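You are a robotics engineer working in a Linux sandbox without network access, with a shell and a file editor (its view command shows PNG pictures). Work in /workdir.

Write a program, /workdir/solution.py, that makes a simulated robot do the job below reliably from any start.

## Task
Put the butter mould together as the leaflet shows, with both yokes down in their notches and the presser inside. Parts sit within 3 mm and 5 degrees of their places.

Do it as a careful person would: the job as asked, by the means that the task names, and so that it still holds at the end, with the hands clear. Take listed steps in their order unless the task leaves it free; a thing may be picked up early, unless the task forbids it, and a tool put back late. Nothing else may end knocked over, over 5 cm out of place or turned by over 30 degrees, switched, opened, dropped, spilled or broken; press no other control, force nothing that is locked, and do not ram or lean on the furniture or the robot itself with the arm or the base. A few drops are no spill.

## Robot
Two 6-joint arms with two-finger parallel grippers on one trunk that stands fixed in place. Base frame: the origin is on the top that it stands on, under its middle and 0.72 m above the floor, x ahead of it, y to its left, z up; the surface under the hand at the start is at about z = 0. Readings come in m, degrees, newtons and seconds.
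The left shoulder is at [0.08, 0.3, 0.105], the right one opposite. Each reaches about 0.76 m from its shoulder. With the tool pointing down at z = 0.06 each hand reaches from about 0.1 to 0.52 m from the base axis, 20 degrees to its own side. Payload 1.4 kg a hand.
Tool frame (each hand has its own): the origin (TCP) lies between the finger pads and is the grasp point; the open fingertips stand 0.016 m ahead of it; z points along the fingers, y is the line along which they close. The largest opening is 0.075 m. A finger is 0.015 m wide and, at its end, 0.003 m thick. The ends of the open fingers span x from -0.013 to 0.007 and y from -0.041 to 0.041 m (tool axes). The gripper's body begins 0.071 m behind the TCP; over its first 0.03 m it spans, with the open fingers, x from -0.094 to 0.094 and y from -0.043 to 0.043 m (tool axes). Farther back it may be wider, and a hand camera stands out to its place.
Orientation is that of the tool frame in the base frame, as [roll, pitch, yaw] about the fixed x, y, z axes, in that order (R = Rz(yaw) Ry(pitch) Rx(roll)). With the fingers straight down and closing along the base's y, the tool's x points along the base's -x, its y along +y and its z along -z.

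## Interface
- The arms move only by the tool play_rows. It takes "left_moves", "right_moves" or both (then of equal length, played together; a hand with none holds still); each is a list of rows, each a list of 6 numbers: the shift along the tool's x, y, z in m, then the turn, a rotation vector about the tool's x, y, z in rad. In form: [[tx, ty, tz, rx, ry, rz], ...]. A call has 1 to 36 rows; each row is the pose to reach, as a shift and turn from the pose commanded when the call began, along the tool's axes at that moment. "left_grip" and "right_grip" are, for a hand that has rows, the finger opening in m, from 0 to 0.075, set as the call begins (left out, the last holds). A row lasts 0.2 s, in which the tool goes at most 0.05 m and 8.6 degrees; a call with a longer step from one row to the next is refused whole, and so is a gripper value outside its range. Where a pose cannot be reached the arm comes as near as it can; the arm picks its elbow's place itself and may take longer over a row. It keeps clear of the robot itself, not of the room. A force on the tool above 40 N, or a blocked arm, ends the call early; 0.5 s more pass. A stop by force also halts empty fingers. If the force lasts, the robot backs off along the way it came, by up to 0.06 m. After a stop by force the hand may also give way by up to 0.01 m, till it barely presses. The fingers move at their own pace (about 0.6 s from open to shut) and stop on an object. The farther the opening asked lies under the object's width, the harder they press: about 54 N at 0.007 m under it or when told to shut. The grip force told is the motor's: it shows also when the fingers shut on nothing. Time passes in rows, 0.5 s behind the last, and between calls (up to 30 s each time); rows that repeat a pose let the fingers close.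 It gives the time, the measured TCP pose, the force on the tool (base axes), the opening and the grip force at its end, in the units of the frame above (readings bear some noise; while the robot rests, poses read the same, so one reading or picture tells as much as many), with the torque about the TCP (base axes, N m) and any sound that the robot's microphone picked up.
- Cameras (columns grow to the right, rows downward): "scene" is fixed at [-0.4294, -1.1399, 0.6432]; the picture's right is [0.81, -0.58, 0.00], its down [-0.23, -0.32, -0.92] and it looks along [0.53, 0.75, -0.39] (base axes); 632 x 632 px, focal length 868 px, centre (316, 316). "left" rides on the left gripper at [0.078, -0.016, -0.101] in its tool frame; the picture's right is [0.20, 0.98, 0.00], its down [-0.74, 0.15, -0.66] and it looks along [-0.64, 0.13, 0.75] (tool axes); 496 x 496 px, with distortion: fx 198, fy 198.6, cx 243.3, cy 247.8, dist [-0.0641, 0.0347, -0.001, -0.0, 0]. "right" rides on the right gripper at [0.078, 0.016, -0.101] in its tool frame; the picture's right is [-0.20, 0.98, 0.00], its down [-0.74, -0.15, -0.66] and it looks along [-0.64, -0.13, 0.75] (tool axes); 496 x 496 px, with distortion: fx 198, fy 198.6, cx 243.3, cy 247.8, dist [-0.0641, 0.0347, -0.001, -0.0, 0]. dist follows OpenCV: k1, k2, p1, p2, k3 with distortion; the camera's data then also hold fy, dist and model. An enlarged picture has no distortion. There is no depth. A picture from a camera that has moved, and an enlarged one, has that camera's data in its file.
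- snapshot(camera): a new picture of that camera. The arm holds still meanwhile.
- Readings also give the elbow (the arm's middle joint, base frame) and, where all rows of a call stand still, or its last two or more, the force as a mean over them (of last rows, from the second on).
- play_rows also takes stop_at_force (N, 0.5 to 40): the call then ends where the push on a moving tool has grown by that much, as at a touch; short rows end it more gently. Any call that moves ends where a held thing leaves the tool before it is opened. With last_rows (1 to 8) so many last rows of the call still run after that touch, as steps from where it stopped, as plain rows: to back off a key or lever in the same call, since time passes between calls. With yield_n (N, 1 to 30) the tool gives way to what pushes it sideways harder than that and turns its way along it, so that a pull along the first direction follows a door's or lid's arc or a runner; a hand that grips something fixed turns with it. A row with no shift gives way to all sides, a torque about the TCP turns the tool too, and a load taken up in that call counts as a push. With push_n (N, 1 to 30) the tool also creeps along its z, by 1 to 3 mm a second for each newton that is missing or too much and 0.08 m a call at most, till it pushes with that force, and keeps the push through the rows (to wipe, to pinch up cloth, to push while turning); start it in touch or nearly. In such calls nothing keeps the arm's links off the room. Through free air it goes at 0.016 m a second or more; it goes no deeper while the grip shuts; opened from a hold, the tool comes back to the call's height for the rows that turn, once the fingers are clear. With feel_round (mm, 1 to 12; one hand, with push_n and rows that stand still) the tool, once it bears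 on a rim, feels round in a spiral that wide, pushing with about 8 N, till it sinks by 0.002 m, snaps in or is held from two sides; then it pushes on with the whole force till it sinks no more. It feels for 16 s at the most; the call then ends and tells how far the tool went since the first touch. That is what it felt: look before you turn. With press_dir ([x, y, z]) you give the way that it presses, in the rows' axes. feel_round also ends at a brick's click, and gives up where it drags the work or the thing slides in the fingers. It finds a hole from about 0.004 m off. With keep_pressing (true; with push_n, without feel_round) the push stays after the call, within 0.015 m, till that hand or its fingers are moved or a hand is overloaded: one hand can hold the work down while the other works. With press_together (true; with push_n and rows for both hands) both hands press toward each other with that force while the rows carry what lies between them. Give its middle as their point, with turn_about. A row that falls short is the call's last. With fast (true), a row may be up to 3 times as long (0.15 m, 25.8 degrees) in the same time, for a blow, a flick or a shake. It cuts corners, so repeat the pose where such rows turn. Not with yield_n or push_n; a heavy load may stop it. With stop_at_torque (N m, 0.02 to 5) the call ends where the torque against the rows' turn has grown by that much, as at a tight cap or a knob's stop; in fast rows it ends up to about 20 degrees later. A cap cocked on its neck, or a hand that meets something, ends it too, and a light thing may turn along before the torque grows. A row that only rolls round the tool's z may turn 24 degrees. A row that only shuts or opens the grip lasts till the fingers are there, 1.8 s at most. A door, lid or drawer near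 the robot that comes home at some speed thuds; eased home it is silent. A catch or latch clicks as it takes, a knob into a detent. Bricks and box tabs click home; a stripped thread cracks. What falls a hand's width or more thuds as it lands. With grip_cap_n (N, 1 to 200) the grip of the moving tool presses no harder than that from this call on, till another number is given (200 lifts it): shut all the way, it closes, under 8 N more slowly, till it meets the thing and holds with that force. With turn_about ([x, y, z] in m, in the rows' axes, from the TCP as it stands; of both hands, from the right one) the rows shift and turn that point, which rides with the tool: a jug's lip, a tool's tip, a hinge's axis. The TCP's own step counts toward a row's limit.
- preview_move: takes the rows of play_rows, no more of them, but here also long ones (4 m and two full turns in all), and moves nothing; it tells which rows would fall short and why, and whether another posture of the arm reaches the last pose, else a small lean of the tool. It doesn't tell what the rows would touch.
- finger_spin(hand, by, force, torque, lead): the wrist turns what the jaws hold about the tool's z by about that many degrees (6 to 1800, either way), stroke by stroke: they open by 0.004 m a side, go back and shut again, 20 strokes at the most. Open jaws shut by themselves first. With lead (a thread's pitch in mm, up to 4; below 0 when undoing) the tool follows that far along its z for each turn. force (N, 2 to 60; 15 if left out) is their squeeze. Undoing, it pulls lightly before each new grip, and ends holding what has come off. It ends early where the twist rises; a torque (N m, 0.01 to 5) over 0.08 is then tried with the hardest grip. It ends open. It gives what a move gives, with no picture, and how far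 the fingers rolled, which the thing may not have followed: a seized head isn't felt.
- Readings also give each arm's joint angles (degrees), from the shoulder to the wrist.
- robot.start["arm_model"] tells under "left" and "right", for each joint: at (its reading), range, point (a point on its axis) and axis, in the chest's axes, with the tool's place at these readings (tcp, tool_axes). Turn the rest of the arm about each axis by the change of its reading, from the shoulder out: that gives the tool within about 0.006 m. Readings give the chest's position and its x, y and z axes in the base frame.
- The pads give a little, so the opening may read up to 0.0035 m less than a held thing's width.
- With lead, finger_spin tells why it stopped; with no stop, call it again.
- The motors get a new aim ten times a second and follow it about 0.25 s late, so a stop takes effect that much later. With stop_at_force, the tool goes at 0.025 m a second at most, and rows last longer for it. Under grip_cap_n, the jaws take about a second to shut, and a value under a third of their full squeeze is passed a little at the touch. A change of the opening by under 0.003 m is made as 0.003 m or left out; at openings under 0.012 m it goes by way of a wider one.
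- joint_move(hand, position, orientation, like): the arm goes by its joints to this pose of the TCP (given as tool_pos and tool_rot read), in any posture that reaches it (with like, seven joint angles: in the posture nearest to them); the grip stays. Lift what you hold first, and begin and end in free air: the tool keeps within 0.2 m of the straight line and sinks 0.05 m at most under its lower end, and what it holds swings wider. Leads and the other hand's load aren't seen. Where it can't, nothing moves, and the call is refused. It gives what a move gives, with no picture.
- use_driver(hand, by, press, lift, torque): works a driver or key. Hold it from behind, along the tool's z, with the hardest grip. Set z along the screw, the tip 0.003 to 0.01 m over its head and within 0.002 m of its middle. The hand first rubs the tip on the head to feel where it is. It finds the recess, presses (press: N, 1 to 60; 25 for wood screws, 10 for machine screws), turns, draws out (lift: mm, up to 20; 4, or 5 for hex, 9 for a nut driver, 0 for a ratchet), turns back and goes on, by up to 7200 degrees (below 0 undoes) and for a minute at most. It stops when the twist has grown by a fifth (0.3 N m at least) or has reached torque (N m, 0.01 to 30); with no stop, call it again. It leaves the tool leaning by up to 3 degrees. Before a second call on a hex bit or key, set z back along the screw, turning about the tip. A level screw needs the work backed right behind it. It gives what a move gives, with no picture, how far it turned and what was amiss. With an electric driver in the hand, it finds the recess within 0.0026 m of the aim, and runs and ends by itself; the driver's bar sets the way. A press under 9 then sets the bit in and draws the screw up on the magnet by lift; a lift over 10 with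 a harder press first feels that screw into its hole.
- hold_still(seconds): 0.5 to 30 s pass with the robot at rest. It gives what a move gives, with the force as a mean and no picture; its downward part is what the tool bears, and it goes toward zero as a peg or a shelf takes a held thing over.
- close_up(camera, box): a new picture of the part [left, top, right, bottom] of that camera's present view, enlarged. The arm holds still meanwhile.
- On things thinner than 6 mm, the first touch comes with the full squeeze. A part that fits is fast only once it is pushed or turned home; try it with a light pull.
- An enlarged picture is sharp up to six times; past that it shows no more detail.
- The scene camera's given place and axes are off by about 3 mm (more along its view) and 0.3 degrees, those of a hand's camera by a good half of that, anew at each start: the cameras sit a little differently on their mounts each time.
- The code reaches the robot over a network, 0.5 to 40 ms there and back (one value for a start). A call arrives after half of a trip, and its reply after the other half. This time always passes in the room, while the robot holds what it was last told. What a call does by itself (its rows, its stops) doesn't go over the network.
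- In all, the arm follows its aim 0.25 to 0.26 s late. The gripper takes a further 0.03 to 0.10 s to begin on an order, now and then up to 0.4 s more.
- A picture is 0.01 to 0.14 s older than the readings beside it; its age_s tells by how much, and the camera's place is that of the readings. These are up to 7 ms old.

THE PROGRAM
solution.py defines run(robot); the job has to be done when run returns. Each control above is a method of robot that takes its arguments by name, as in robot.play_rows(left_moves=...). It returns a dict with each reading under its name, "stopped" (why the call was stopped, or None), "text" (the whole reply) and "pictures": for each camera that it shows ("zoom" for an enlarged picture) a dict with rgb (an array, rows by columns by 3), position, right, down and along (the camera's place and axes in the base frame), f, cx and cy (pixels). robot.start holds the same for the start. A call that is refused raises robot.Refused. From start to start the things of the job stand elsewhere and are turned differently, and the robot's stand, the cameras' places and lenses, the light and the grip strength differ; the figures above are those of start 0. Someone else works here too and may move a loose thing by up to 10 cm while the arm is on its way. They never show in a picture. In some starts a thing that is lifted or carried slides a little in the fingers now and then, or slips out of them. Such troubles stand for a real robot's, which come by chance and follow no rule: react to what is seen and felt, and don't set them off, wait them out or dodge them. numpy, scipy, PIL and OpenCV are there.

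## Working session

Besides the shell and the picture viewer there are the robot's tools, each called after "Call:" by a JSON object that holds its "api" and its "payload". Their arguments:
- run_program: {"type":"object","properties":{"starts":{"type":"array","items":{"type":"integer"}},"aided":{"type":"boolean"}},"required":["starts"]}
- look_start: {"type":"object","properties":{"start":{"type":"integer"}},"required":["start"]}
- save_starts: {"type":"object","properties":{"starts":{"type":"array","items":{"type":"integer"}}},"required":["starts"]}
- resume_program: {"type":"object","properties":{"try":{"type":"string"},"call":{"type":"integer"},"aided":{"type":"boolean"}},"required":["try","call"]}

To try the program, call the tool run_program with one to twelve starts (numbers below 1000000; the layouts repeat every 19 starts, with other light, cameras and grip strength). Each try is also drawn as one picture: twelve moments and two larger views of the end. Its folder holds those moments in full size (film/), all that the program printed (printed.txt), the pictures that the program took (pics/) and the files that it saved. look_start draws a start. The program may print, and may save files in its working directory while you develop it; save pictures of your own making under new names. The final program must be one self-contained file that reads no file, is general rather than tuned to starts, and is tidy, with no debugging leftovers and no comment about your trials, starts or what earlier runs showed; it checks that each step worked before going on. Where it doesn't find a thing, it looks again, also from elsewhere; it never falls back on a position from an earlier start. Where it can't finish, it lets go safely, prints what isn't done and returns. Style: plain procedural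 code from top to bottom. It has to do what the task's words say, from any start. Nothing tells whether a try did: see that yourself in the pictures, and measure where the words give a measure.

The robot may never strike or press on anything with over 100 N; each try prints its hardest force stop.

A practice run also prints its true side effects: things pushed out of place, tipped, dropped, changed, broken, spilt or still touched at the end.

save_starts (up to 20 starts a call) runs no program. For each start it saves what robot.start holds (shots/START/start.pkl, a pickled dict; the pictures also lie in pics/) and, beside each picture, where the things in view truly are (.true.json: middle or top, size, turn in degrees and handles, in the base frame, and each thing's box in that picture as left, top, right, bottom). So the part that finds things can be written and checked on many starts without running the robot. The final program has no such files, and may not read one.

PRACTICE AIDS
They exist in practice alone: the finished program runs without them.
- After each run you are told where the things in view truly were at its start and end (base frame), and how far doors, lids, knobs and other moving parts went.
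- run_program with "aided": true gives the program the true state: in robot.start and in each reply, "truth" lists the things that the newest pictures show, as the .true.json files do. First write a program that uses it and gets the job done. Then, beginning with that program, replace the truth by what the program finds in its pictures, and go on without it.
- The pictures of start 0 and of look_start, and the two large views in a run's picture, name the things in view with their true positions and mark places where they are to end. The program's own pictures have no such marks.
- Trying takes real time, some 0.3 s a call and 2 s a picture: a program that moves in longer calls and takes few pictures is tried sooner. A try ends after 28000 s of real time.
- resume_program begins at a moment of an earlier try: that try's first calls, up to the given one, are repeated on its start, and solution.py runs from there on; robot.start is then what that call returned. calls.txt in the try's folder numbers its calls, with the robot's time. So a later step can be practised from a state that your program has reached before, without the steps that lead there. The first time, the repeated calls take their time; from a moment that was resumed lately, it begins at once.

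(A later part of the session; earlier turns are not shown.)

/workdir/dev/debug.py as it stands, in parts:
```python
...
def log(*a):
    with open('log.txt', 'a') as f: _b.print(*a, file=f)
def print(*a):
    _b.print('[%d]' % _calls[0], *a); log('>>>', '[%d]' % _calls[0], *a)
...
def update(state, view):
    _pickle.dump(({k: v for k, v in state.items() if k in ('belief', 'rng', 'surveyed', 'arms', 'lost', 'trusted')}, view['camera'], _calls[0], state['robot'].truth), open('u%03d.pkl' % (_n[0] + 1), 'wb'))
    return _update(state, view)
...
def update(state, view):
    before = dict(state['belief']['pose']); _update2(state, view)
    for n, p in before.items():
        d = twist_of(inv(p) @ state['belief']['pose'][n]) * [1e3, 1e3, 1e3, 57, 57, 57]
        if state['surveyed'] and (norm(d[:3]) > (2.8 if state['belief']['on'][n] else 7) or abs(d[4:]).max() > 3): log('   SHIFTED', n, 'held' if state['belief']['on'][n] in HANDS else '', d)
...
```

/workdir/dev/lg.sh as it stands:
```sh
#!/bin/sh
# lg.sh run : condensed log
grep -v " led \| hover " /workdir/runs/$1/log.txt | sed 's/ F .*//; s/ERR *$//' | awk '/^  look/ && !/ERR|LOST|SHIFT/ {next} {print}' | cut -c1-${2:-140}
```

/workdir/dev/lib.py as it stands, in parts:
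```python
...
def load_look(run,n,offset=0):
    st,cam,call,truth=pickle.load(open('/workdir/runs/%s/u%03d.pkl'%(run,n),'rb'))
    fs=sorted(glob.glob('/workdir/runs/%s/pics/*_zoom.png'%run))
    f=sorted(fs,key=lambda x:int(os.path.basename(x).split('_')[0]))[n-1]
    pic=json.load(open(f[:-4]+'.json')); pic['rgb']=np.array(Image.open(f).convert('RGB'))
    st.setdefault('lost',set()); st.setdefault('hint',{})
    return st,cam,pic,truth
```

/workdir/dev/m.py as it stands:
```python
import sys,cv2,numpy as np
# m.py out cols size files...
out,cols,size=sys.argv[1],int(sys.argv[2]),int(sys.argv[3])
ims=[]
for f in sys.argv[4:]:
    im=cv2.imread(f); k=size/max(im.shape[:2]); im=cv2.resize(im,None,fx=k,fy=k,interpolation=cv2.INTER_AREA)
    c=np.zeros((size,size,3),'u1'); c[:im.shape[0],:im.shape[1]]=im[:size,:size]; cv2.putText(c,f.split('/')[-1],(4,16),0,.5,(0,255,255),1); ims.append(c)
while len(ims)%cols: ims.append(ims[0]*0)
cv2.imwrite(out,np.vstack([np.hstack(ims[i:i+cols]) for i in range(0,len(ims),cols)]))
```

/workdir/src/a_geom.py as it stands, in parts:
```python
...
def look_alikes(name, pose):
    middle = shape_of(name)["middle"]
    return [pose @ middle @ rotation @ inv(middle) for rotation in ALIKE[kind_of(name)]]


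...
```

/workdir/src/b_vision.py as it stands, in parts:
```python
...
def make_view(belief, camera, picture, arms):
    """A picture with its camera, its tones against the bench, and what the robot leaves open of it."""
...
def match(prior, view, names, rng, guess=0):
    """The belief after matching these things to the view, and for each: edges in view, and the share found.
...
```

```bash
cd /workdir; dev/lg.sh 030_start63 130 | sed -n '/DROP yoke/,$p' | grep -v "look\|sought" | head -120
```

```text
DROP yoke 2 at [475.6  37.5 133.3] call 320
>>> [321]   !! play_rows None ['heard: thud']
  base moved [ 0. -0.] 0.0 q [-32.  24.  73.  44. -14. -17.]
>>> [322] Setback: yoke 2 has left the fingers
   FOUND yoke 2 [462.  163.3   7. ] up [ -0. -10.   0.] 3.2s
NUDGE yoke 2 call 325
   SHIFTED yoke 2  [ 3.2 -0.  17.4  0.  -0.4 -0. ]
  settle [ 3.6 -0.9  4.5] [ 1.1  0.9 -0.3]
   FOUND yoke 2 [406.8 159.6   7. ] up [ 0. 10.  0.] 4.0s
TAKE yoke 2 left call 339 [-0.6 11.9 30. ] [ 0.6 -0.8 -0. ]
STAND yoke 2 call 350
   SHIFTED yoke 2  [-0.   1.4 -7.2 -4.2  0.   0. ]
TAKE yoke 2 left call 367 [ 0.   0.  42.8] [ 0.6 -0.  -0.8]
   FOUND yoke 2 [364.7 -60.3   5.7] up [-0.1 10.   0.1] 2.0s
>>> [371] Setback: yoke 2 has been moved
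TAKE yoke 2 left call 373 [28.6 11.9 30. ] [-0.6 -0.8 -0. ]
STAND yoke 2 call 384
   FOUND yoke 2 [ 218.7 -187.3   10.6] up [-0.1 10.   0.9] 2.0s
TAKE yoke 2 right call 400 [25.4 12.5 30. ] [-0.4 -0.9 -0. ]
STAND yoke 2 call 411
   FOUND yoke 2 [ 453.5 -581.    -2.9] up [  0.1 -10.   -0. ] 3.3s
NUDGE yoke 2 call 425
   SHIFTED yoke 2  [-5.5 -4.6  2.3  0.2  0.1  0.2]
   FOUND yoke 2 [ 430.6 -626.5    7. ] up [-0. 10. -0.] 2.2s
TAKE yoke 2 right call 434 [-28.6  11.9  30. ] [ 0.6 -0.8 -0. ]
STAND yoke 2 call 447
   FOUND yoke 2 [ 282.1 -185.6   10.7] up [-0.1  6.9 -7.2] 2.8s
NUDGE yoke 2 call 461
   SHIFTED yoke 2  [ 9.4  2.7 -7.1  0.1  0.4  0.1]
   SHIFTED base  [26.9  4.9  0.  -0.  -0.1 -9. ]
   FOUND yoke 2 [ 271.1 -174.2   16.4] up [-0.2  5.5 -8.3] 2.0s
TAKE yoke 2 right call 478 [27.4 -0.  16. ] [-0.4 -0.   0.9]
  settle [-18.6   4.4 -14.4] [ 2.   4.3 -2.1]
>>> [490] Setback: the fingers did not close on yoke 2
   SHIFTED base  [15.3  5.3 -0.1 -0.1  0.   3.4]
NUDGE yoke 2 call 494
   FOUND yoke 2 [ 256.2 -143.1   19. ] up [ -0.   0. -10.] 2.2s
TAKE yoke 2 right call 507 [30.6 -0.  19.1] [-0.6 -0.   0.8]
STAND yoke 2 call 523
TAKE yoke 2 left call 536 [ 0.   0.  43.7] [-0.5  0.  -0.8]
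STAND yoke 2 call 550
TAKE yoke 2 right call 563 [ 0.   0.  43.7] [-0.5  0.  -0.8]
 fit yoke 2 call 578 right (-1, 1) hold [-1.1  0.3 42.5]
      end [0.9 1.1 0.3] [ 0.7 -0.5  0.3]
  base moved [-1.1 -0.2] 0.2 q [ 45.  35.  75.  65.  33. -87.]
TAKE presser right call 596 [ 0.  0. 75.] [ 0.  -0.3 -1. ]
 fit presser call 607 right (-1, 1) hold [ 0.1 -1.3 74.8]
DROP presser at [ 354.4 -460.8  133. ] call 608
>>> [609]   !! play_rows None ['heard: thud']
  base moved [0. 0.] 0.0 q [-26.  15.  67.  80.  -1. -10.]
>>> [610] Setback: presser has left the fingers
   FOUND presser [ 413.5 -496.9   50.2] up [0.1 6.2 7.9] 1.4s
   FOUND presser [ 448.  -538.2   22. ] up [ 0.2  9.8 -1.9] 1.4s
NUDGE presser call 616
   FOUND presser [ 449.2 -542.3   20.8] up [-0.1  9.8 -2.1] 1.7s
NUDGE presser call 626
   FOUND presser [ 388.9 -552.4   36.6] up [-0.  -4.7  8.9] 1.5s
   FOUND presser [ 417.2 -574.9   24.2] up [ 0.   9.9 -1.7] 1.5s
NUDGE presser call 655
   FOUND presser [ 425.2 -546.7   28.4] up [ 0.1  9.8 -2. ] 2.0s
   SHIFTED presser  [10.3 -8.   3.7 -1.  -1.1 -0.1]
NUDGE presser call 668
   FOUND presser [ 413.5 -563.7   26.3] up [-0.  -9.8 -1.9] 2.1s
NUDGE presser call 678
   FOUND presser [ 389.4 -604.4   24.9] up [ 0.1  9.8 -2.1] 2.0s
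NUDGE presser call 689
   FOUND presser [ 358.4 -627.4   24.9] up [ 0.1  9.8 -2.1] 2.0s
NUDGE presser call 702
   FOUND presser [ 350.1 -624.3   32.5] up [-0.  -9.8 -2.1] 1.9s
   SHIFTED presser  [-10.1   8.4   6.6   0.7   0.5   0.2]
NUDGE presser call 712
   FOUND presser [ 338.2 -630.    30.3] up [ 0.   9.8 -2. ] 2.0s
   SHIFTED presser  [10.5 -8.3  5.3  0.   0.1  0.4]
NUDGE presser call 724
   FOUND presser [ 339.9 -629.4   25.7] up [ 0.   9.8 -2. ] 1.9s
NUDGE presser call 736
   FOUND presser [ 328.  -636.1   29.6] up [ 0.   9.8 -2. ] 1.8s
   SHIFTED presser  [ 7.7 -6.5  3.4 -0.4 -0.3 -0.2]
NUDGE presser call 749
   FOUND presser [ 294.4 -645.2   20.6] up [-0.2  9.8 -1.9] 1.4s
NUDGE presser call 758
   FOUND presser [ 284.5 -630.8   26.2] up [ 0.1  9.8 -2. ] 1.7s
NUDGE presser call 770
   FOUND presser [ 247.2 -634.9   28.6] up [-0.   9.9 -1.7] 1.9s
NUDGE presser call 783
   FOUND presser [ 202.9 -634.7   20.3] up [-0.3  9.8 -1.8] 1.5s
NUDGE presser call 791
   FOUND presser [ 144.5 -635.6   25.9] up [ 0.1  9.8 -1.9] 2.1s
NUDGE presser call 803
   FOUND presser [ 192.5 -636.9   21.8] up [-0.2  9.8 -1.8] 1.6s
NUDGE presser call 811
>>> [817] Not done: presser
```

```bash
cd /workdir; dev/lg.sh 030_start65 130 | sed -n '/DROP end/,$p' | head -60; echo =====; dev/lg.sh 030_start68 130 | sed -n '/DROP end/,$p' | head -50
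```

```text
DROP end 1 at [ 298.5 -199.   130.2] call 162
  base moved [0. 0.] 0.0 q [23. -4. 95. 79. 12. 39.]
>>> [164] Setback: end 1 has left the fingers
   sought end 1 near [ 298.5 -199.7  130.5] 1.4s
  look 48 c166 right base:248/0.95 LOST ['end 1']  ERR end2[ 276 -233   11] end2-tilt90/0
   FOUND end 1 [  54.2 -156.    41.6] up [9.8 1.9 0. ] 2.7s
  look 49 c168 scene base:400/0.75   ERR end1[ 0 -8  8]
  look 50 c170 left base:246/0.74   ERR end1[  0 -11   3]
NUDGE end 1 call 170
   sought end 1 near [  53.7 -158.9   36.6] 1.2s
  look 51 c173 right base:115/0.80 side2:16/0.50 end1:100/0.49 LOST ['end 1'] 
  look 52 c174 scene base:90/0.94 endrack:28/0.50 side2:89/0.51   ERR end1[  0 -11   3]
   FOUND end 1 [  37.7 -161.    25. ] up [0.9 8.9 4.6] 1.9s
  look 53 c181 left base:233/0.73   ERR end1[ -7 -18  -9] end1-tilt90/63
   SHIFTED end 1  [-10.5  -0.3   1.1  -1.    3.    1. ]
  look 54 c183 left base:161/0.73   ERR end1[  1 -18  -9] end1-tilt90/62
TAKE end 2 right call 183 [ 0.  0. 54.] [ 0.3  0.  -1. ]
  look 55 c186 right base:135/0.99   ERR end1[  1 -18  -9] end1-tilt90/62
   sought end 2 near [ 331.3 -379.9   45.3] 2.1s
  look 56 c189 right base:110/1.00   ERR end1[  1 -19  -9] end1-tilt90/62
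  look 57 c193 right base:125/0.98 end2:54/0.89   ERR end1[  1 -18  -9] end1-tilt90/62 end2[ 6 -1 -1]
 fit end 2 call 195 right (1, 1) hold [-0.3 -1.5 53.4]
   SHIFTED end 2 held [ 4.5  0.  -3.1 -0.  -5.7  0. ]
  look 58 c197 right base:202/0.98 end2:55/0.85   ERR end1[  1 -18  -9] end1-tilt90/62
  look 59 c198 scene base:294/0.51 end2:41/0.78   ERR end1[  2 -19  -9] end1-tilt90/62
  look 60 c202 right base:229/0.89 end2:58/0.76   ERR end1[  2 -18  -9] end1-tilt90/62
  look 61 c204 right base:259/0.95 end2:41/0.60   ERR end1[  1 -18  -9] end1-tilt90/62 yoke2[-9  4  0]
  look 62 c205 scene base:215/0.63 end2:25/0.80 side2:73/0.49   ERR end1[  2 -19  -9] end1-tilt90/62 yoke2[-8  4  0]
      leans -0.3 -0.1
  look 63 c211 right base:191/0.94   ERR end1[  2 -19  -9] end1-tilt90/62 presser[ 9 -1 -1]
  look 64 c212 scene base:169/0.77   ERR end1[  2 -19  -9] end1-tilt90/62
      end [-0.2 -0.4  0.6] [-0.2 -0.3 -0.3]
  base moved [-0.2 -0. ] 0.0 q [ 40.  10. 106.  56.   4.  11.]
  look 65 c216 right base:260/0.90 end2:60/0.40 LOST ['end 2']  ERR end1[  1 -19  -9] end1-tilt90/62 yoke2[-8  4  0]
  look 66 c217 scene base:181/0.70   ERR end1[  2 -19  -9] end1-tilt90/62
NUDGE end 1 call 217
   sought end 1 near [  47.3 -161.5   25. ] 1.2s
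  look 67 c219 right base:104/0.60 end1:86/0.02 LOST ['end 1']  ERR yoke2[-8  5  0] presser[ 9 -1 -1]
   FOUND end 1 [  45.4 -149.9   33.4] up [10.  0. -0.] 2.9s
  look 68 c220 scene base:69/0.97 side2:79/0.47 end1:106/0.24   ERR yoke2[-8  5  0] presser[ 9 -1 -1]
>>> [220] Setback: end 1 has been moved
TAKE end 1 right call 222 [16.  0. 54.] [-1.  0. -0.]
  look 69 c224 right base:18/0.67   ERR yoke2[-8  5  0] presser[ 9 -1 -1]
  look 70 c227 right    ERR yoke2[-8  5  0] presser[ 9 -1 -1]
  look 71 c231 right base:18/0.67 end1:39/0.92   ERR end1[  0 -10  -2] yoke2[-8  4  0] presser[ 9 -1 -1]
STAND end 1 call 233
  look 72 c235 right base:198/0.94 end1:40/0.93   ERR end1[-1  0 -5] yoke2[-8  4  0] presser[ 9 -2 -1]
  look 73 c241 right base:211/0.90   ERR yoke2[-8  4  0] presser[ 9 -2 -1]
  look 74 c242 scene base:316/0.62 endrack:90/0.44   ERR yoke2[-8  5  0] presser[ 9 -1 -1]
TAKE end 1 left call 244 [ 0.  0. 54.] [-0.6  0.  -0.8]
  look 75 c248 left base:133/0.83 side2:127/0.58   ERR yoke2[-8  5  0] presser[10 -1 -1]
  look 76 c251 left base:128/0.73   ERR yoke2[-8  5  0] presser[ 9 -1 -1]
  look 77 c257 left base:136/0.72 end1:33/0.94   ERR end1[ 0  0 -3] yoke2[-8  5  0] presser[ 9 -1 -1]
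STAND end 1 call 259
>>> [260]   !! play_rows stopped in row 35 (left hand): the held thing left the tool; the commanded pose is now the measured one [
>>> [261]   !! joint_move None ['heard: thud']
>>> [261] Setback: end 1 has left the fingers
>>> [262]   !! play_rows None ['heard: thud']
   sought end 1 near [226.4  -3.9  79.1] 1.0s
  look 78 c265 right base:250/0.93 side2:122/0.51 LOST ['end 1']  ERR end2[347 430 724] end2-tilt4/0 yoke2[-9  5  0] presser[ 9 -1
=====
DROP end 2 at [ 337.4 -302.8  120.1] call 158
>>> [159]   !! play_rows None ['heard: thud']
  base moved [0. 0.] -0.0 q [  0.  -4.  96.  70.  -3. -11.]
>>> [160] Setback: end 2 has left the fingers
   sought end 2 near [ 334.2 -301.8  120.3] 1.4s
  look 47 c162 right base:223/0.74 LOST ['end 2']  ERR end1[186  24  40] end1-tilt90/0
   FOUND end 2 [ 130.8 -308.1    5. ] up [ 0. 10. -0.] 2.6s
  look 48 c164 scene base:389/0.85   ERR end1-tilt0/3
  look 49 c165 scene    ERR end1-tilt0/3
NUDGE end 2 call 165
>>> [165] Setback: there is no way to get at end 2
TAKE end 1 right call 165 [ 0.  0. 54.] [ 0.3  0.  -1. ]
   sought end 2 near [ 130.7 -308.1    5. ] 0.9s
  look 50 c167 right base:246/0.84 LOST ['end 2'] 
   sought end 2 near [ 130.7 -308.1    5. ] 1.3s
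  look 51 c170 right base:195/0.93 LOST ['end 2'] 
   sought end 2 near [ 130.7 -308.1    5. ] 0.8s
  look 52 c178 right base:237/0.87 end1:54/0.87 LOST ['end 2'] 
 fit end 1 call 180 right (-1, 1) hold [-0.6 -0.  54.5]
   sought end 2 near [ 130.7 -308.1    5. ] 0.8s
  look 53 c182 right base:333/0.76 end1:54/0.54 LOST ['end 2'] 
   sought end 2 near [ 130.7 -308.1    5. ] 2.2s
  look 54 c183 scene base:261/0.86 side1:107/0.51 end1:31/0.87 side2:85/0.54 LOST ['end 2'] 
   sought end 2 near [ 130.7 -308.1    5. ] 0.8s
  look 55 c186 right base:203/0.94 end1:35/0.74 LOST ['end 2']  ERR end1[ 3 -1 -1] side2-tilt4/4
   sought end 2 near [ 130.7 -308.1    5. ] 1.6s
  look 56 c187 scene base:171/0.94 side1:64/0.47 LOST ['end 2']  ERR end1[ 3 -1 -1] side2-tilt4/4
      leans -0.2 4.1
   sought end 2 near [ 130.7 -308.1    5. ] 0.9s
  look 57 c189 right base:251/0.93 end1:39/0.62 LOST ['end 2']  ERR end1[ 3 -1 -1]
   sought end 2 near [ 130.7 -308.1    5. ] 1.5s
  look 58 c190 scene base:167/0.87 side2:36/0.56 LOST ['end 2']  ERR end1[ 3 -2 -2]
      leans 0.3 0.2
   sought end 2 near [ 130.7 -308.1    5. ] 1.4s
  look 59 c196 right base:167/0.89 LOST ['end 2']  ERR end1[ 3 -1 -1]
   sought end 2 near [ 130.7 -308.1    5. ] 1.6s
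  look 60 c197 scene base:114/0.94 side1:17/0.29 LOST ['end 2']  ERR end1[ 3 -1 -2]
      end [-1.4 -1.1 -0.7] [-0.1 -0.4  0.2]
  base moved [-0.2 -0.4] -0.1 q [ 30.  15. 100.  54. -13. -55.]
   sought end 2 near [ 130.7 -308.1    5. ] 0.9s
  look 61 c201 right base:249/0.80 LOST ['end 2'] 
   sought end 2 near [ 130.7 -308.1    5. ] 1.6s
  look 62 c202 scene base:144/0.90 side2:35/0.54 LOST ['end 2'] 
NUDGE end 2 call 203
>>> [203] Setback: there is no way to get at end 2
NUDGE end 2 call 204
>>> [204] Setback: there is no way to get at end 2
NUDGE end 2 call 205
>>> [205] Setback: there is no way to get at end 2
NUDGE end 2 call 206
```

```bash
cd /workdir; dev/lg.sh 030_start66 130 | sed -n '/DROP yoke/,$p' | grep -v "look\|sought" | head -70; python3 dev/m.py dev/a.png 3 520 runs/030_start65/v07{4,5,6,7,8}.jpg runs/030_start65/v079.jpg
```

```text
DROP yoke 2 at [369.3 159.7 112.4] call 285
  base moved [-0.  0.] -0.0 q [-23.   8.  89.  66.  -3. -12.]
>>> [287] Setback: yoke 2 has left the fingers
   FOUND yoke 2 [307.1 -45.3  75.4] up [-9.6 -2.9 -0.1] 3.0s
NUDGE yoke 2 call 333
>>> [337] Setback: yoke 2 is not seen where it should be
TAKE yoke 1 left call 337 [ 0.   0.  44.5] [ 0.3  0.  -1. ]
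 fit yoke 1 call 351 left (1, 1) hold [ 0.2  0.2 45.6]
      end [-1.4 -0.2 -0.8] [ 0.3  0.1 -0. ]
  base moved [0.2 0.4] 0.1 q [-74.  24.  81.  60.   1.  -3.]
TAKE yoke 2 right call 365 [-30.6   0.   19.1] [0.6 0.  0.8]
>>> [373] Setback: yoke 2 is not between the fingers
TAKE yoke 2 right call 377 [-29.1   0.   17.9] [0.6 0.  0.8]
  settle [-0.5 -1.5  0.2] [-0.1  0.3 -0.1]
>>> [390] Setback: the fingers did not close on yoke 2
TAKE yoke 2 right call 392 [-29.1   0.   17.9] [0.6 0.  0.8]
>>> [395] Setback: yoke 2 is not seen where it should be
   SHIFTED yoke 2  [  2.5  -8.1 -16.6  -3.   -0.9  -0. ]
TAKE yoke 2 right call 399 [-29.1   0.   17.9] [0.6 0.  0.8]
>>> [402] Setback: yoke 2 is not seen where it should be
NUDGE yoke 2 call 406
   FOUND yoke 2 [383.9 152.3  24.3] up [-0.  10.   0.2] 1.4s
>>> [409] Setback: yoke 2 has been moved
TAKE yoke 2 right call 409 [-28.6  11.9  30. ] [ 0.6 -0.8 -0. ]
STAND yoke 2 call 421
   FOUND yoke 2 [ 447.3 -486.3    7. ] up [ 0. 10. -0.] 2.0s
TAKE yoke 2 right call 432 [ 0.6 11.9 30. ] [-0.6 -0.8 -0. ]
STAND yoke 2 call 444
TAKE yoke 2 right call 455 [ 0.   0.  43.7] [-0.5  0.  -0.8]
   FOUND yoke 2 [ 396.3 -583.7    7. ] up [ -0. -10.   0.] 2.7s
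>>> [458] Setback: yoke 2 has been moved
TAKE yoke 2 right call 460 [  0.6 -11.9  30. ] [-0.6  0.8 -0. ]
STAND yoke 2 call 473
TAKE yoke 2 right call 485 [ 0.   0.  42.8] [-0.6  0.  -0.8]
   FOUND yoke 2 [ 463.2 -328.4   16.8] up [  0.1  -0.3 -10. ] 2.6s
>>> [488] Setback: yoke 2 has been moved
TAKE yoke 2 right call 490 [30.6 -0.  19.1] [-0.6 -0.   0.8]
STAND yoke 2 call 506
TAKE yoke 2 left call 517 [ 0.   0.  42.8] [-0.6  0.  -0.8]
STAND yoke 2 call 531
>>> [533]   !! play_rows stopped in row 8 (left hand): the held thing left the tool; the commanded pose is now the measured one []
>>> [534] Setback: yoke 2 has left the fingers
>>> [538] Not done: yoke 2, presser
```

View /workdir/dev/a.png

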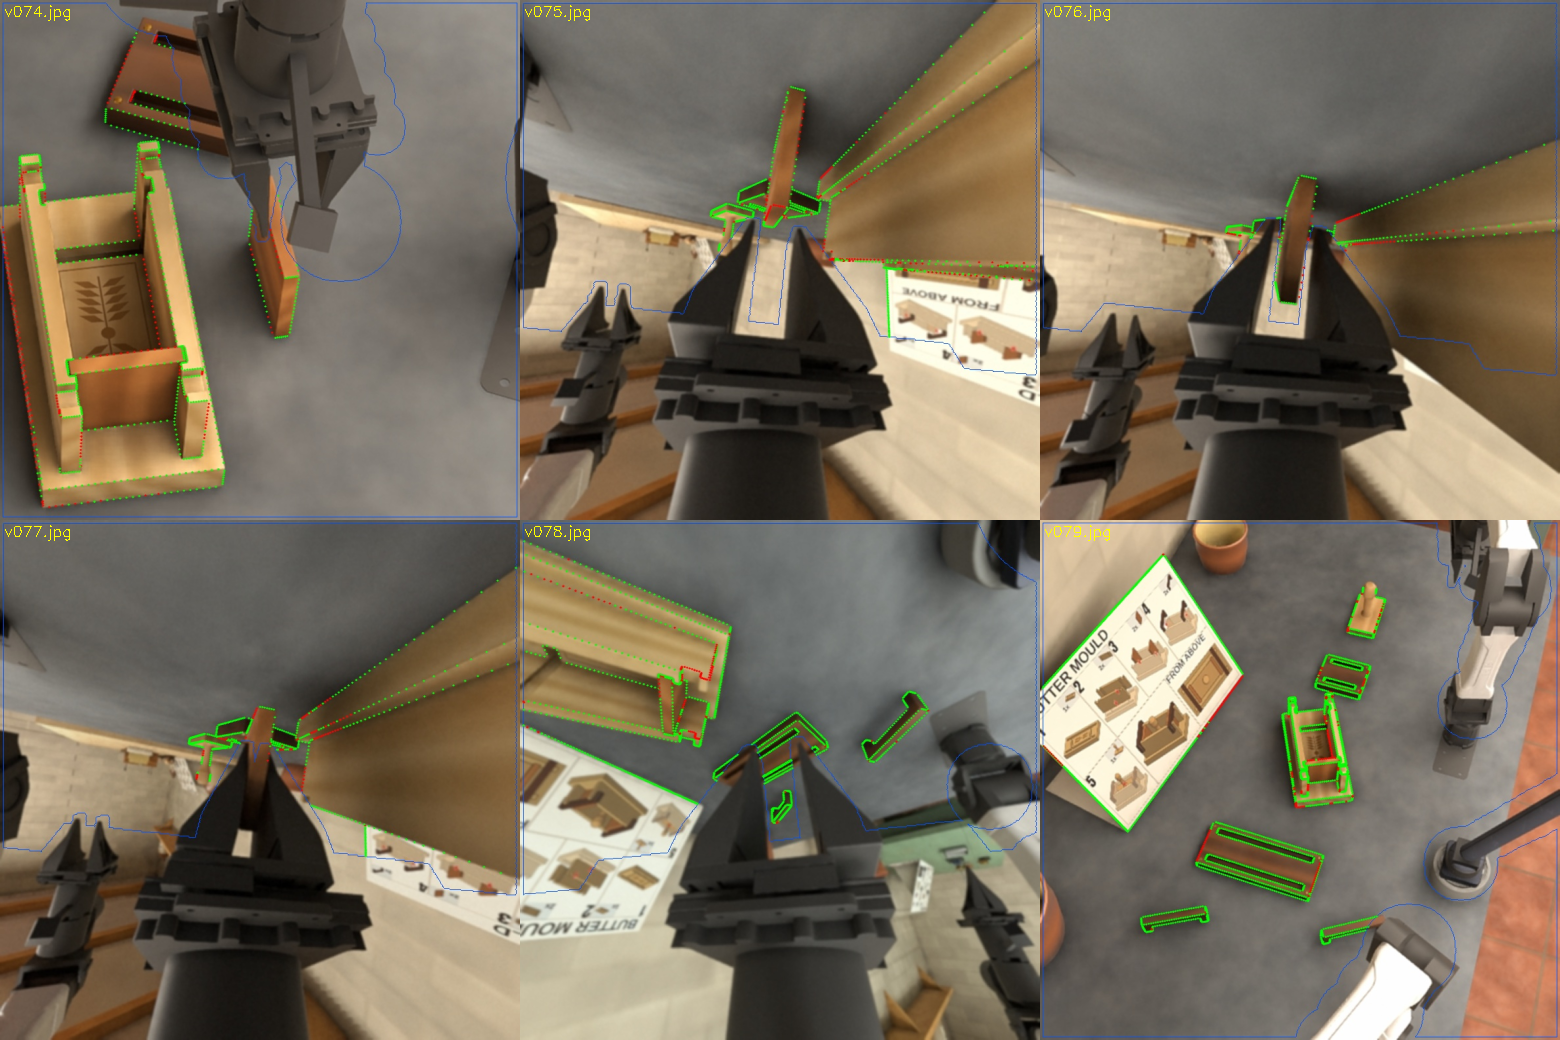

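```bash
cd /workdir; head -30 runs/030_start62/log.txt | cut -c1-200; echo; head -28 runs/030_start65/log.txt | cut -c1-200
```

```text
  (search_upright 3.8s)
  (search_upright 8.7s)
  (search_upright 4.9s)
  look 1 c7 scene  LOST ['leaflet', 'yoke 1', 'yoke 2'] 
  look 2 c8 scene base:469/0.93 LOST ['yoke 1', 'yoke 2'] 
  look 3 c10 left base:503/0.54 siderack:174/0.18 side1:226/0.19 side2:309/0.38 endrack:47/0.53 end1:26/0.08 presser:49/0.31 leaflet:168/0.00 LOST ['yoke 1', 'yoke 2'] 
  look 4 c12 left base:312/0.24 siderack:218/0.19 side1:284/0.25 side2:330/0.17 endrack:52/0.00 leaflet:219/0.24 LOST ['base', 'side 1', 'side 2', 'yoke 2'] 
  look 5 c14 left siderack:164/0.02 side1:146/0.21 side2:152/0.21 leaflet:140/0.07 LOST ['base', 'side 1', 'side 2', 'yoke 2'] 
  look 6 c17 right base:439/0.95 side2:24/0.33 endrack:157/0.44 end1:87/0.45 end2:81/0.31 leaflet:118/0.20 yoke1:63/0.35 LOST ['side 1', 'side 2'] 
  look 7 c19 right base:227/0.90 endrack:143/0.59 leaflet:187/0.24 LOST ['side 1', 'side 2'] 
  look 8 c21 right leaflet:47/0.04 LOST ['side 1', 'side 2'] 
  look 9 c24 left base:525/0.82 siderack:99/0.17 side2:103/0.20 endrack:131/0.47 end2:67/0.30 leaflet:50/0.20 yoke2:118/0.30 LOST ['side 1', 'side 2'] 
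  look 10 c26 left base:479/0.56 siderack:168/0.11 side1:249/0.29 side2:332/0.21 endrack:152/0.34 end1:82/0.36 end2:62/0.42 presser:45/0.00 leaflet:79/0.11 LOST ['end 1', 'presser', 'side 2'] 
  look 11 c28 left base:73/0.23 siderack:176/0.12 side1:187/0.28 side2:216/0.20 leaflet:66/0.09 yoke1:41/0.10 yoke2:51/0.14 LOST ['base', 'end 1', 'presser', 'side 1', 'side 2', 'yoke 1', 'yoke 2'] 
  look 12 c30 left  LOST ['base', 'end 1', 'presser', 'side 1', 'side 2', 'yoke 1', 'yoke 2'] 
  look 13 c33 right base:460/0.98 siderack:242/0.34 endrack:214/0.23 leaflet:79/0.08 LOST ['presser', 'yoke 1'] 
  look 14 c35 right base:500/1.00 siderack:156/0.51 endrack:213/0.34 end2:105/0.00 leaflet:71/0.21 LOST ['yoke 1'] 
  look 15 c37 right endrack:173/0.34 leaflet:79/0.44 LOST ['yoke 1'] 
  look 16 c39 right  LOST ['yoke 1'] 
>>> [39] Setback: the things on the bench were not all found
  (search_upright 3.8s)
  look 17 c41 scene  LOST ['yoke 1', 'yoke 2'] 
  look 18 c43 left base:544/0.94 siderack:176/0.36 LOST ['yoke 2'] 
  look 19 c45 left base:271/0.96 LOST ['yoke 2'] 
  look 20 c47 left  LOST ['yoke 2'] 
  look 21 c50 right base:448/0.88  
  look 22 c52 right base:222/1.00  
  look 23 c54 right   
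  look 24 c57 left base:525/0.94  
  look 25 c59 left base:467/0.80  

  (search_upright 4.7s)
  look 1 c7 scene   
  look 2 c9 left base:195/0.97  
  look 3 c11 left base:227/0.77  
  look 4 c13 left   
  look 5 c16 right base:546/0.99  
  look 6 c18 right base:513/0.98  
  look 7 c20 right base:186/0.94  
TAKE side 2 left call 20 [ 0.  0. 52.] [ 0.5  0.  -0.8]
  look 8 c23 left base:73/0.89  
>>> [23] Setback: side 2 faces the other way
NUDGE side 2 call 25
  look 9 c27 left base:110/0.93   ERR side2-tilt0/180
   FOUND side 2 [341.   61.4  46.8] up [-0.   1.6  9.9] 7.8s
  look 10 c34 right base:385/0.98 siderack:351/0.50  
  look 11 c37 left base:335/0.98  
TAKE side 2 right call 37 [ 0.  0. 52.] [ 0.1  0.  -1. ]
  look 12 c40 right base:360/0.98  
  look 13 c43 right base:218/0.94  
  look 14 c48 right base:329/0.95 side2:153/1.00  
 fit side 2 call 50 right (1, 1) hold [ 0.8 -1.8 52.1]
DROP side 2 at [366.8  88.8 236.8] call 51
>>> [52]   !! play_rows None ['heard: thud']
  base moved [0. 0.] 0.0 q [46. 35. 24. 85. -0. 44.]
>>> [53] Setback: side 2 has left the fingers
   FOUND side 2 [415.7  79.7  25.3] up [ -0.  -10.    0.1] 5.4s
  look 15 c56 left base:201/0.96 siderack:337/0.49  
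  look 16 c58 left base:530/0.90  
```

```bash
cd /workdir; cat > dev/t_lie.py <<'E'
import sys; sys.path.insert(0,'/workdir/dev')
from lib import *
import re
for run in sys.argv[1:]:
    L=open('/workdir/runs/%s/log.txt'%run).read().split('\n')
    for i,l in enumerate(L):
        if l.startswith('TAKE'):
            name=re.match(r'TAKE (\w+( \d)?)',l).group(1)
            if name=='presser': continue
            m=[x for x in L[i+1:i+6] if x.startswith('  look')]
            if not m: continue
            n=int(m[0].split()[1]); st,cam,pic,truth=load_look(run,n)
            view=make_view(st['belief'],cam,pic,st['arms']); update(st,view)
            if name not in st['belief']['pose']: continue
            out=[]
            for pose in [st['belief']['pose'][name]]+look_alikes(name,st['belief']['pose'][name]):
                b=copy.deepcopy(st['belief']); b['pose'][name]=pose
                c,s=match(b,view,[name],st['rng'])[1][name]; out.append('%d/%.2f(%d)'%(c,s,c*(s-.6)))
            print(run,n,name,'up %.1f'%st['belief']['pose'][name][2,2],*out)
E
python3 dev/t_lie.py 030_start65 030_start61 028_start51 028_start52 028_start53 028_start54
```

```text
030_start65 8 side 2 up 1.0 223/0.82(49) 188/0.66(11) 124/0.63(3) 168/0.92(54)
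030_start65 12 side 2 up 1.0 230/0.87(61) 241/0.67(17) 183/0.67(12) 174/0.91(54)
030_start65 17 side 1 up 1.0 200/0.89(57) 183/0.69(16) 127/0.62(2) 143/0.89(41)
030_start65 28 side 2 up -0.0 306/0.86(80) 247/0.72(30) 212/0.57(-6) 276/0.77(46)
030_start65 35 side 2 up 1.0 319/0.87(86) 340/0.71(38) 269/0.65(14) 241/0.83(55)
030_start65 45 end 1 up 1.0 84/0.67(5) 97/0.65(4)
030_start65 55 end 2 up 1.0 75/0.65(4) 91/0.60(0)
030_start65 69 end 1 up 0.0 118/0.95(41) 118/0.63(3)
030_start65 75 end 1 up -0.0 109/0.72(13) 107/0.39(-22)
030_start61 8 side 2 up 1.0 239/0.95(83) 267/0.81(54) 206/0.73(26) 179/0.93(58)
030_start61 18 side 2 up 1.0 205/0.94(69) 239/0.79(45) 162/0.71(17) 131/0.95(46)
030_start61 28 side 1 up -0.0 230/0.80(44) 282/0.95(98) 270/0.80(54) 214/0.58(-4)
030_start61 29 side 1 up -0.0 274/0.95(95) 211/0.84(51) 200/0.60(0) 264/0.80(52)
030_start61 36 side 1 up 1.0 338/0.86(89) 307/0.79(56) 278/0.78(51) 323/0.85(79)
030_start61 46 end 1 up 1.0 82/0.85(20) 83/0.71(9)
030_start61 54 end 2 up 1.0 81/0.89(23) 83/0.71(9)
030_start61 70 end 1 up -0.0 98/0.97(36) 98/0.37(-22)
030_start61 77 end 1 up 0.0 98/1.00(39) 100/0.23(-37)
030_start61 84 end 1 up 1.0 108/0.89(31) 110/0.60(0)
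030_start61 97 yoke 2 up 1.0 97/0.96(34) 130/0.62(2)
030_start61 102 yoke 2 up 1.0 135/0.80(27) 182/0.55(-9)
030_start61 118 yoke 1 up 1.0 141/0.85(35) 165/0.49(-17)
030_start61 124 yoke 1 up 1.0 144/0.88(39) 164/0.56(-6)
028_start51 14 side 2 up 1.0 290/0.96(103) 250/0.81(52) 167/0.72(20) 195/0.94(67)
028_start51 24 side 1 up 1.0 299/0.95(105) 259/0.82(56) 181/0.70(18) 207/0.92(66)
028_start51 30 side 1 up 1.0 308/0.88(85) 274/0.71(30) 217/0.65(10) 265/0.88(73)
028_start51 40 end 1 up 1.0 79/0.94(26) 92/0.70(8)
028_start51 52 end 2 up 1.0 81/0.75(12) 99/0.67(6)
028_start51 63 yoke 1 up 1.0 151/0.99(59) 179/0.78(31)
028_start51 73 yoke 2 up 1.0 151/1.00(60) 179/0.78(32)
028_start51 79 yoke 2 up 1.0 141/0.77(23) 164/0.49(-17)
028_start52 8 side 2 up 1.0 208/0.92(66) 223/0.74(30) 176/0.73(22) 159/0.94(54)
028_start52 18 side 1 up 1.0 203/0.97(75) 218/0.79(42) 176/0.73(22) 157/0.97(57)
028_start52 29 end 2 up 1.0 83/0.71(8) 93/0.67(6)
028_start52 40 end 1 up 1.0 89/0.73(11) 98/0.60(0)
028_start52 51 yoke 2 up 1.0 140/0.83(32) 165/0.44(-25)
028_start52 60 yoke 1 up 1.0 140/0.83(32) 163/0.50(-16)
028_start52 66 yoke 1 up 1.0 142/0.81(29) 164/0.57(-5)
028_start53 8 side 2 up 1.0 268/0.97(100) 307/0.84(74) 243/0.77(40) 206/0.94(70)
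028_start53 18 side 1 up 1.0 360/0.81(74) 285/0.64(12) 260/0.59(-1) 304/0.75(46)
028_start53 28 end 2 up 1.0 82/0.85(20) 83/0.72(10)
028_start53 39 end 1 up 1.0 90/0.82(20) 103/0.80(20)
028_start53 50 yoke 1 up 1.0 129/0.88(35) 154/0.59(-1)
028_start53 60 yoke 2 up 1.0 130/0.81(27) 175/0.49(-19)
028_start53 66 yoke 2 up 1.0 144/0.81(29) 167/0.52(-13)
028_start54 8 side 2 up 1.0 268/0.86(69) 240/0.75(37) 167/0.69(15) 190/0.87(52)
028_start54 19 side 1 up 1.0 342/0.92(109) 289/0.81(59) 220/0.77(36) 279/0.94(94)
028_start54 25 side 1 up 1.0 337/0.82(72) 368/0.68(30) 329/0.56(-13) 289/0.70(28)
028_start54 35 end 2 up 1.0 86/0.76(13) 88/0.53(-5)
028_start54 48 end 1 up 1.0 90/0.86(23) 91/0.67(6)
028_start54 60 yoke 2 up 1.0 138/1.00(55) 163/0.76(26)
028_start54 70 yoke 1 up 1.0 131/0.90(39) 151/0.60(0)
028_start54 76 yoke 1 up 1.0 145/0.77(25) 165/0.61(1)
```

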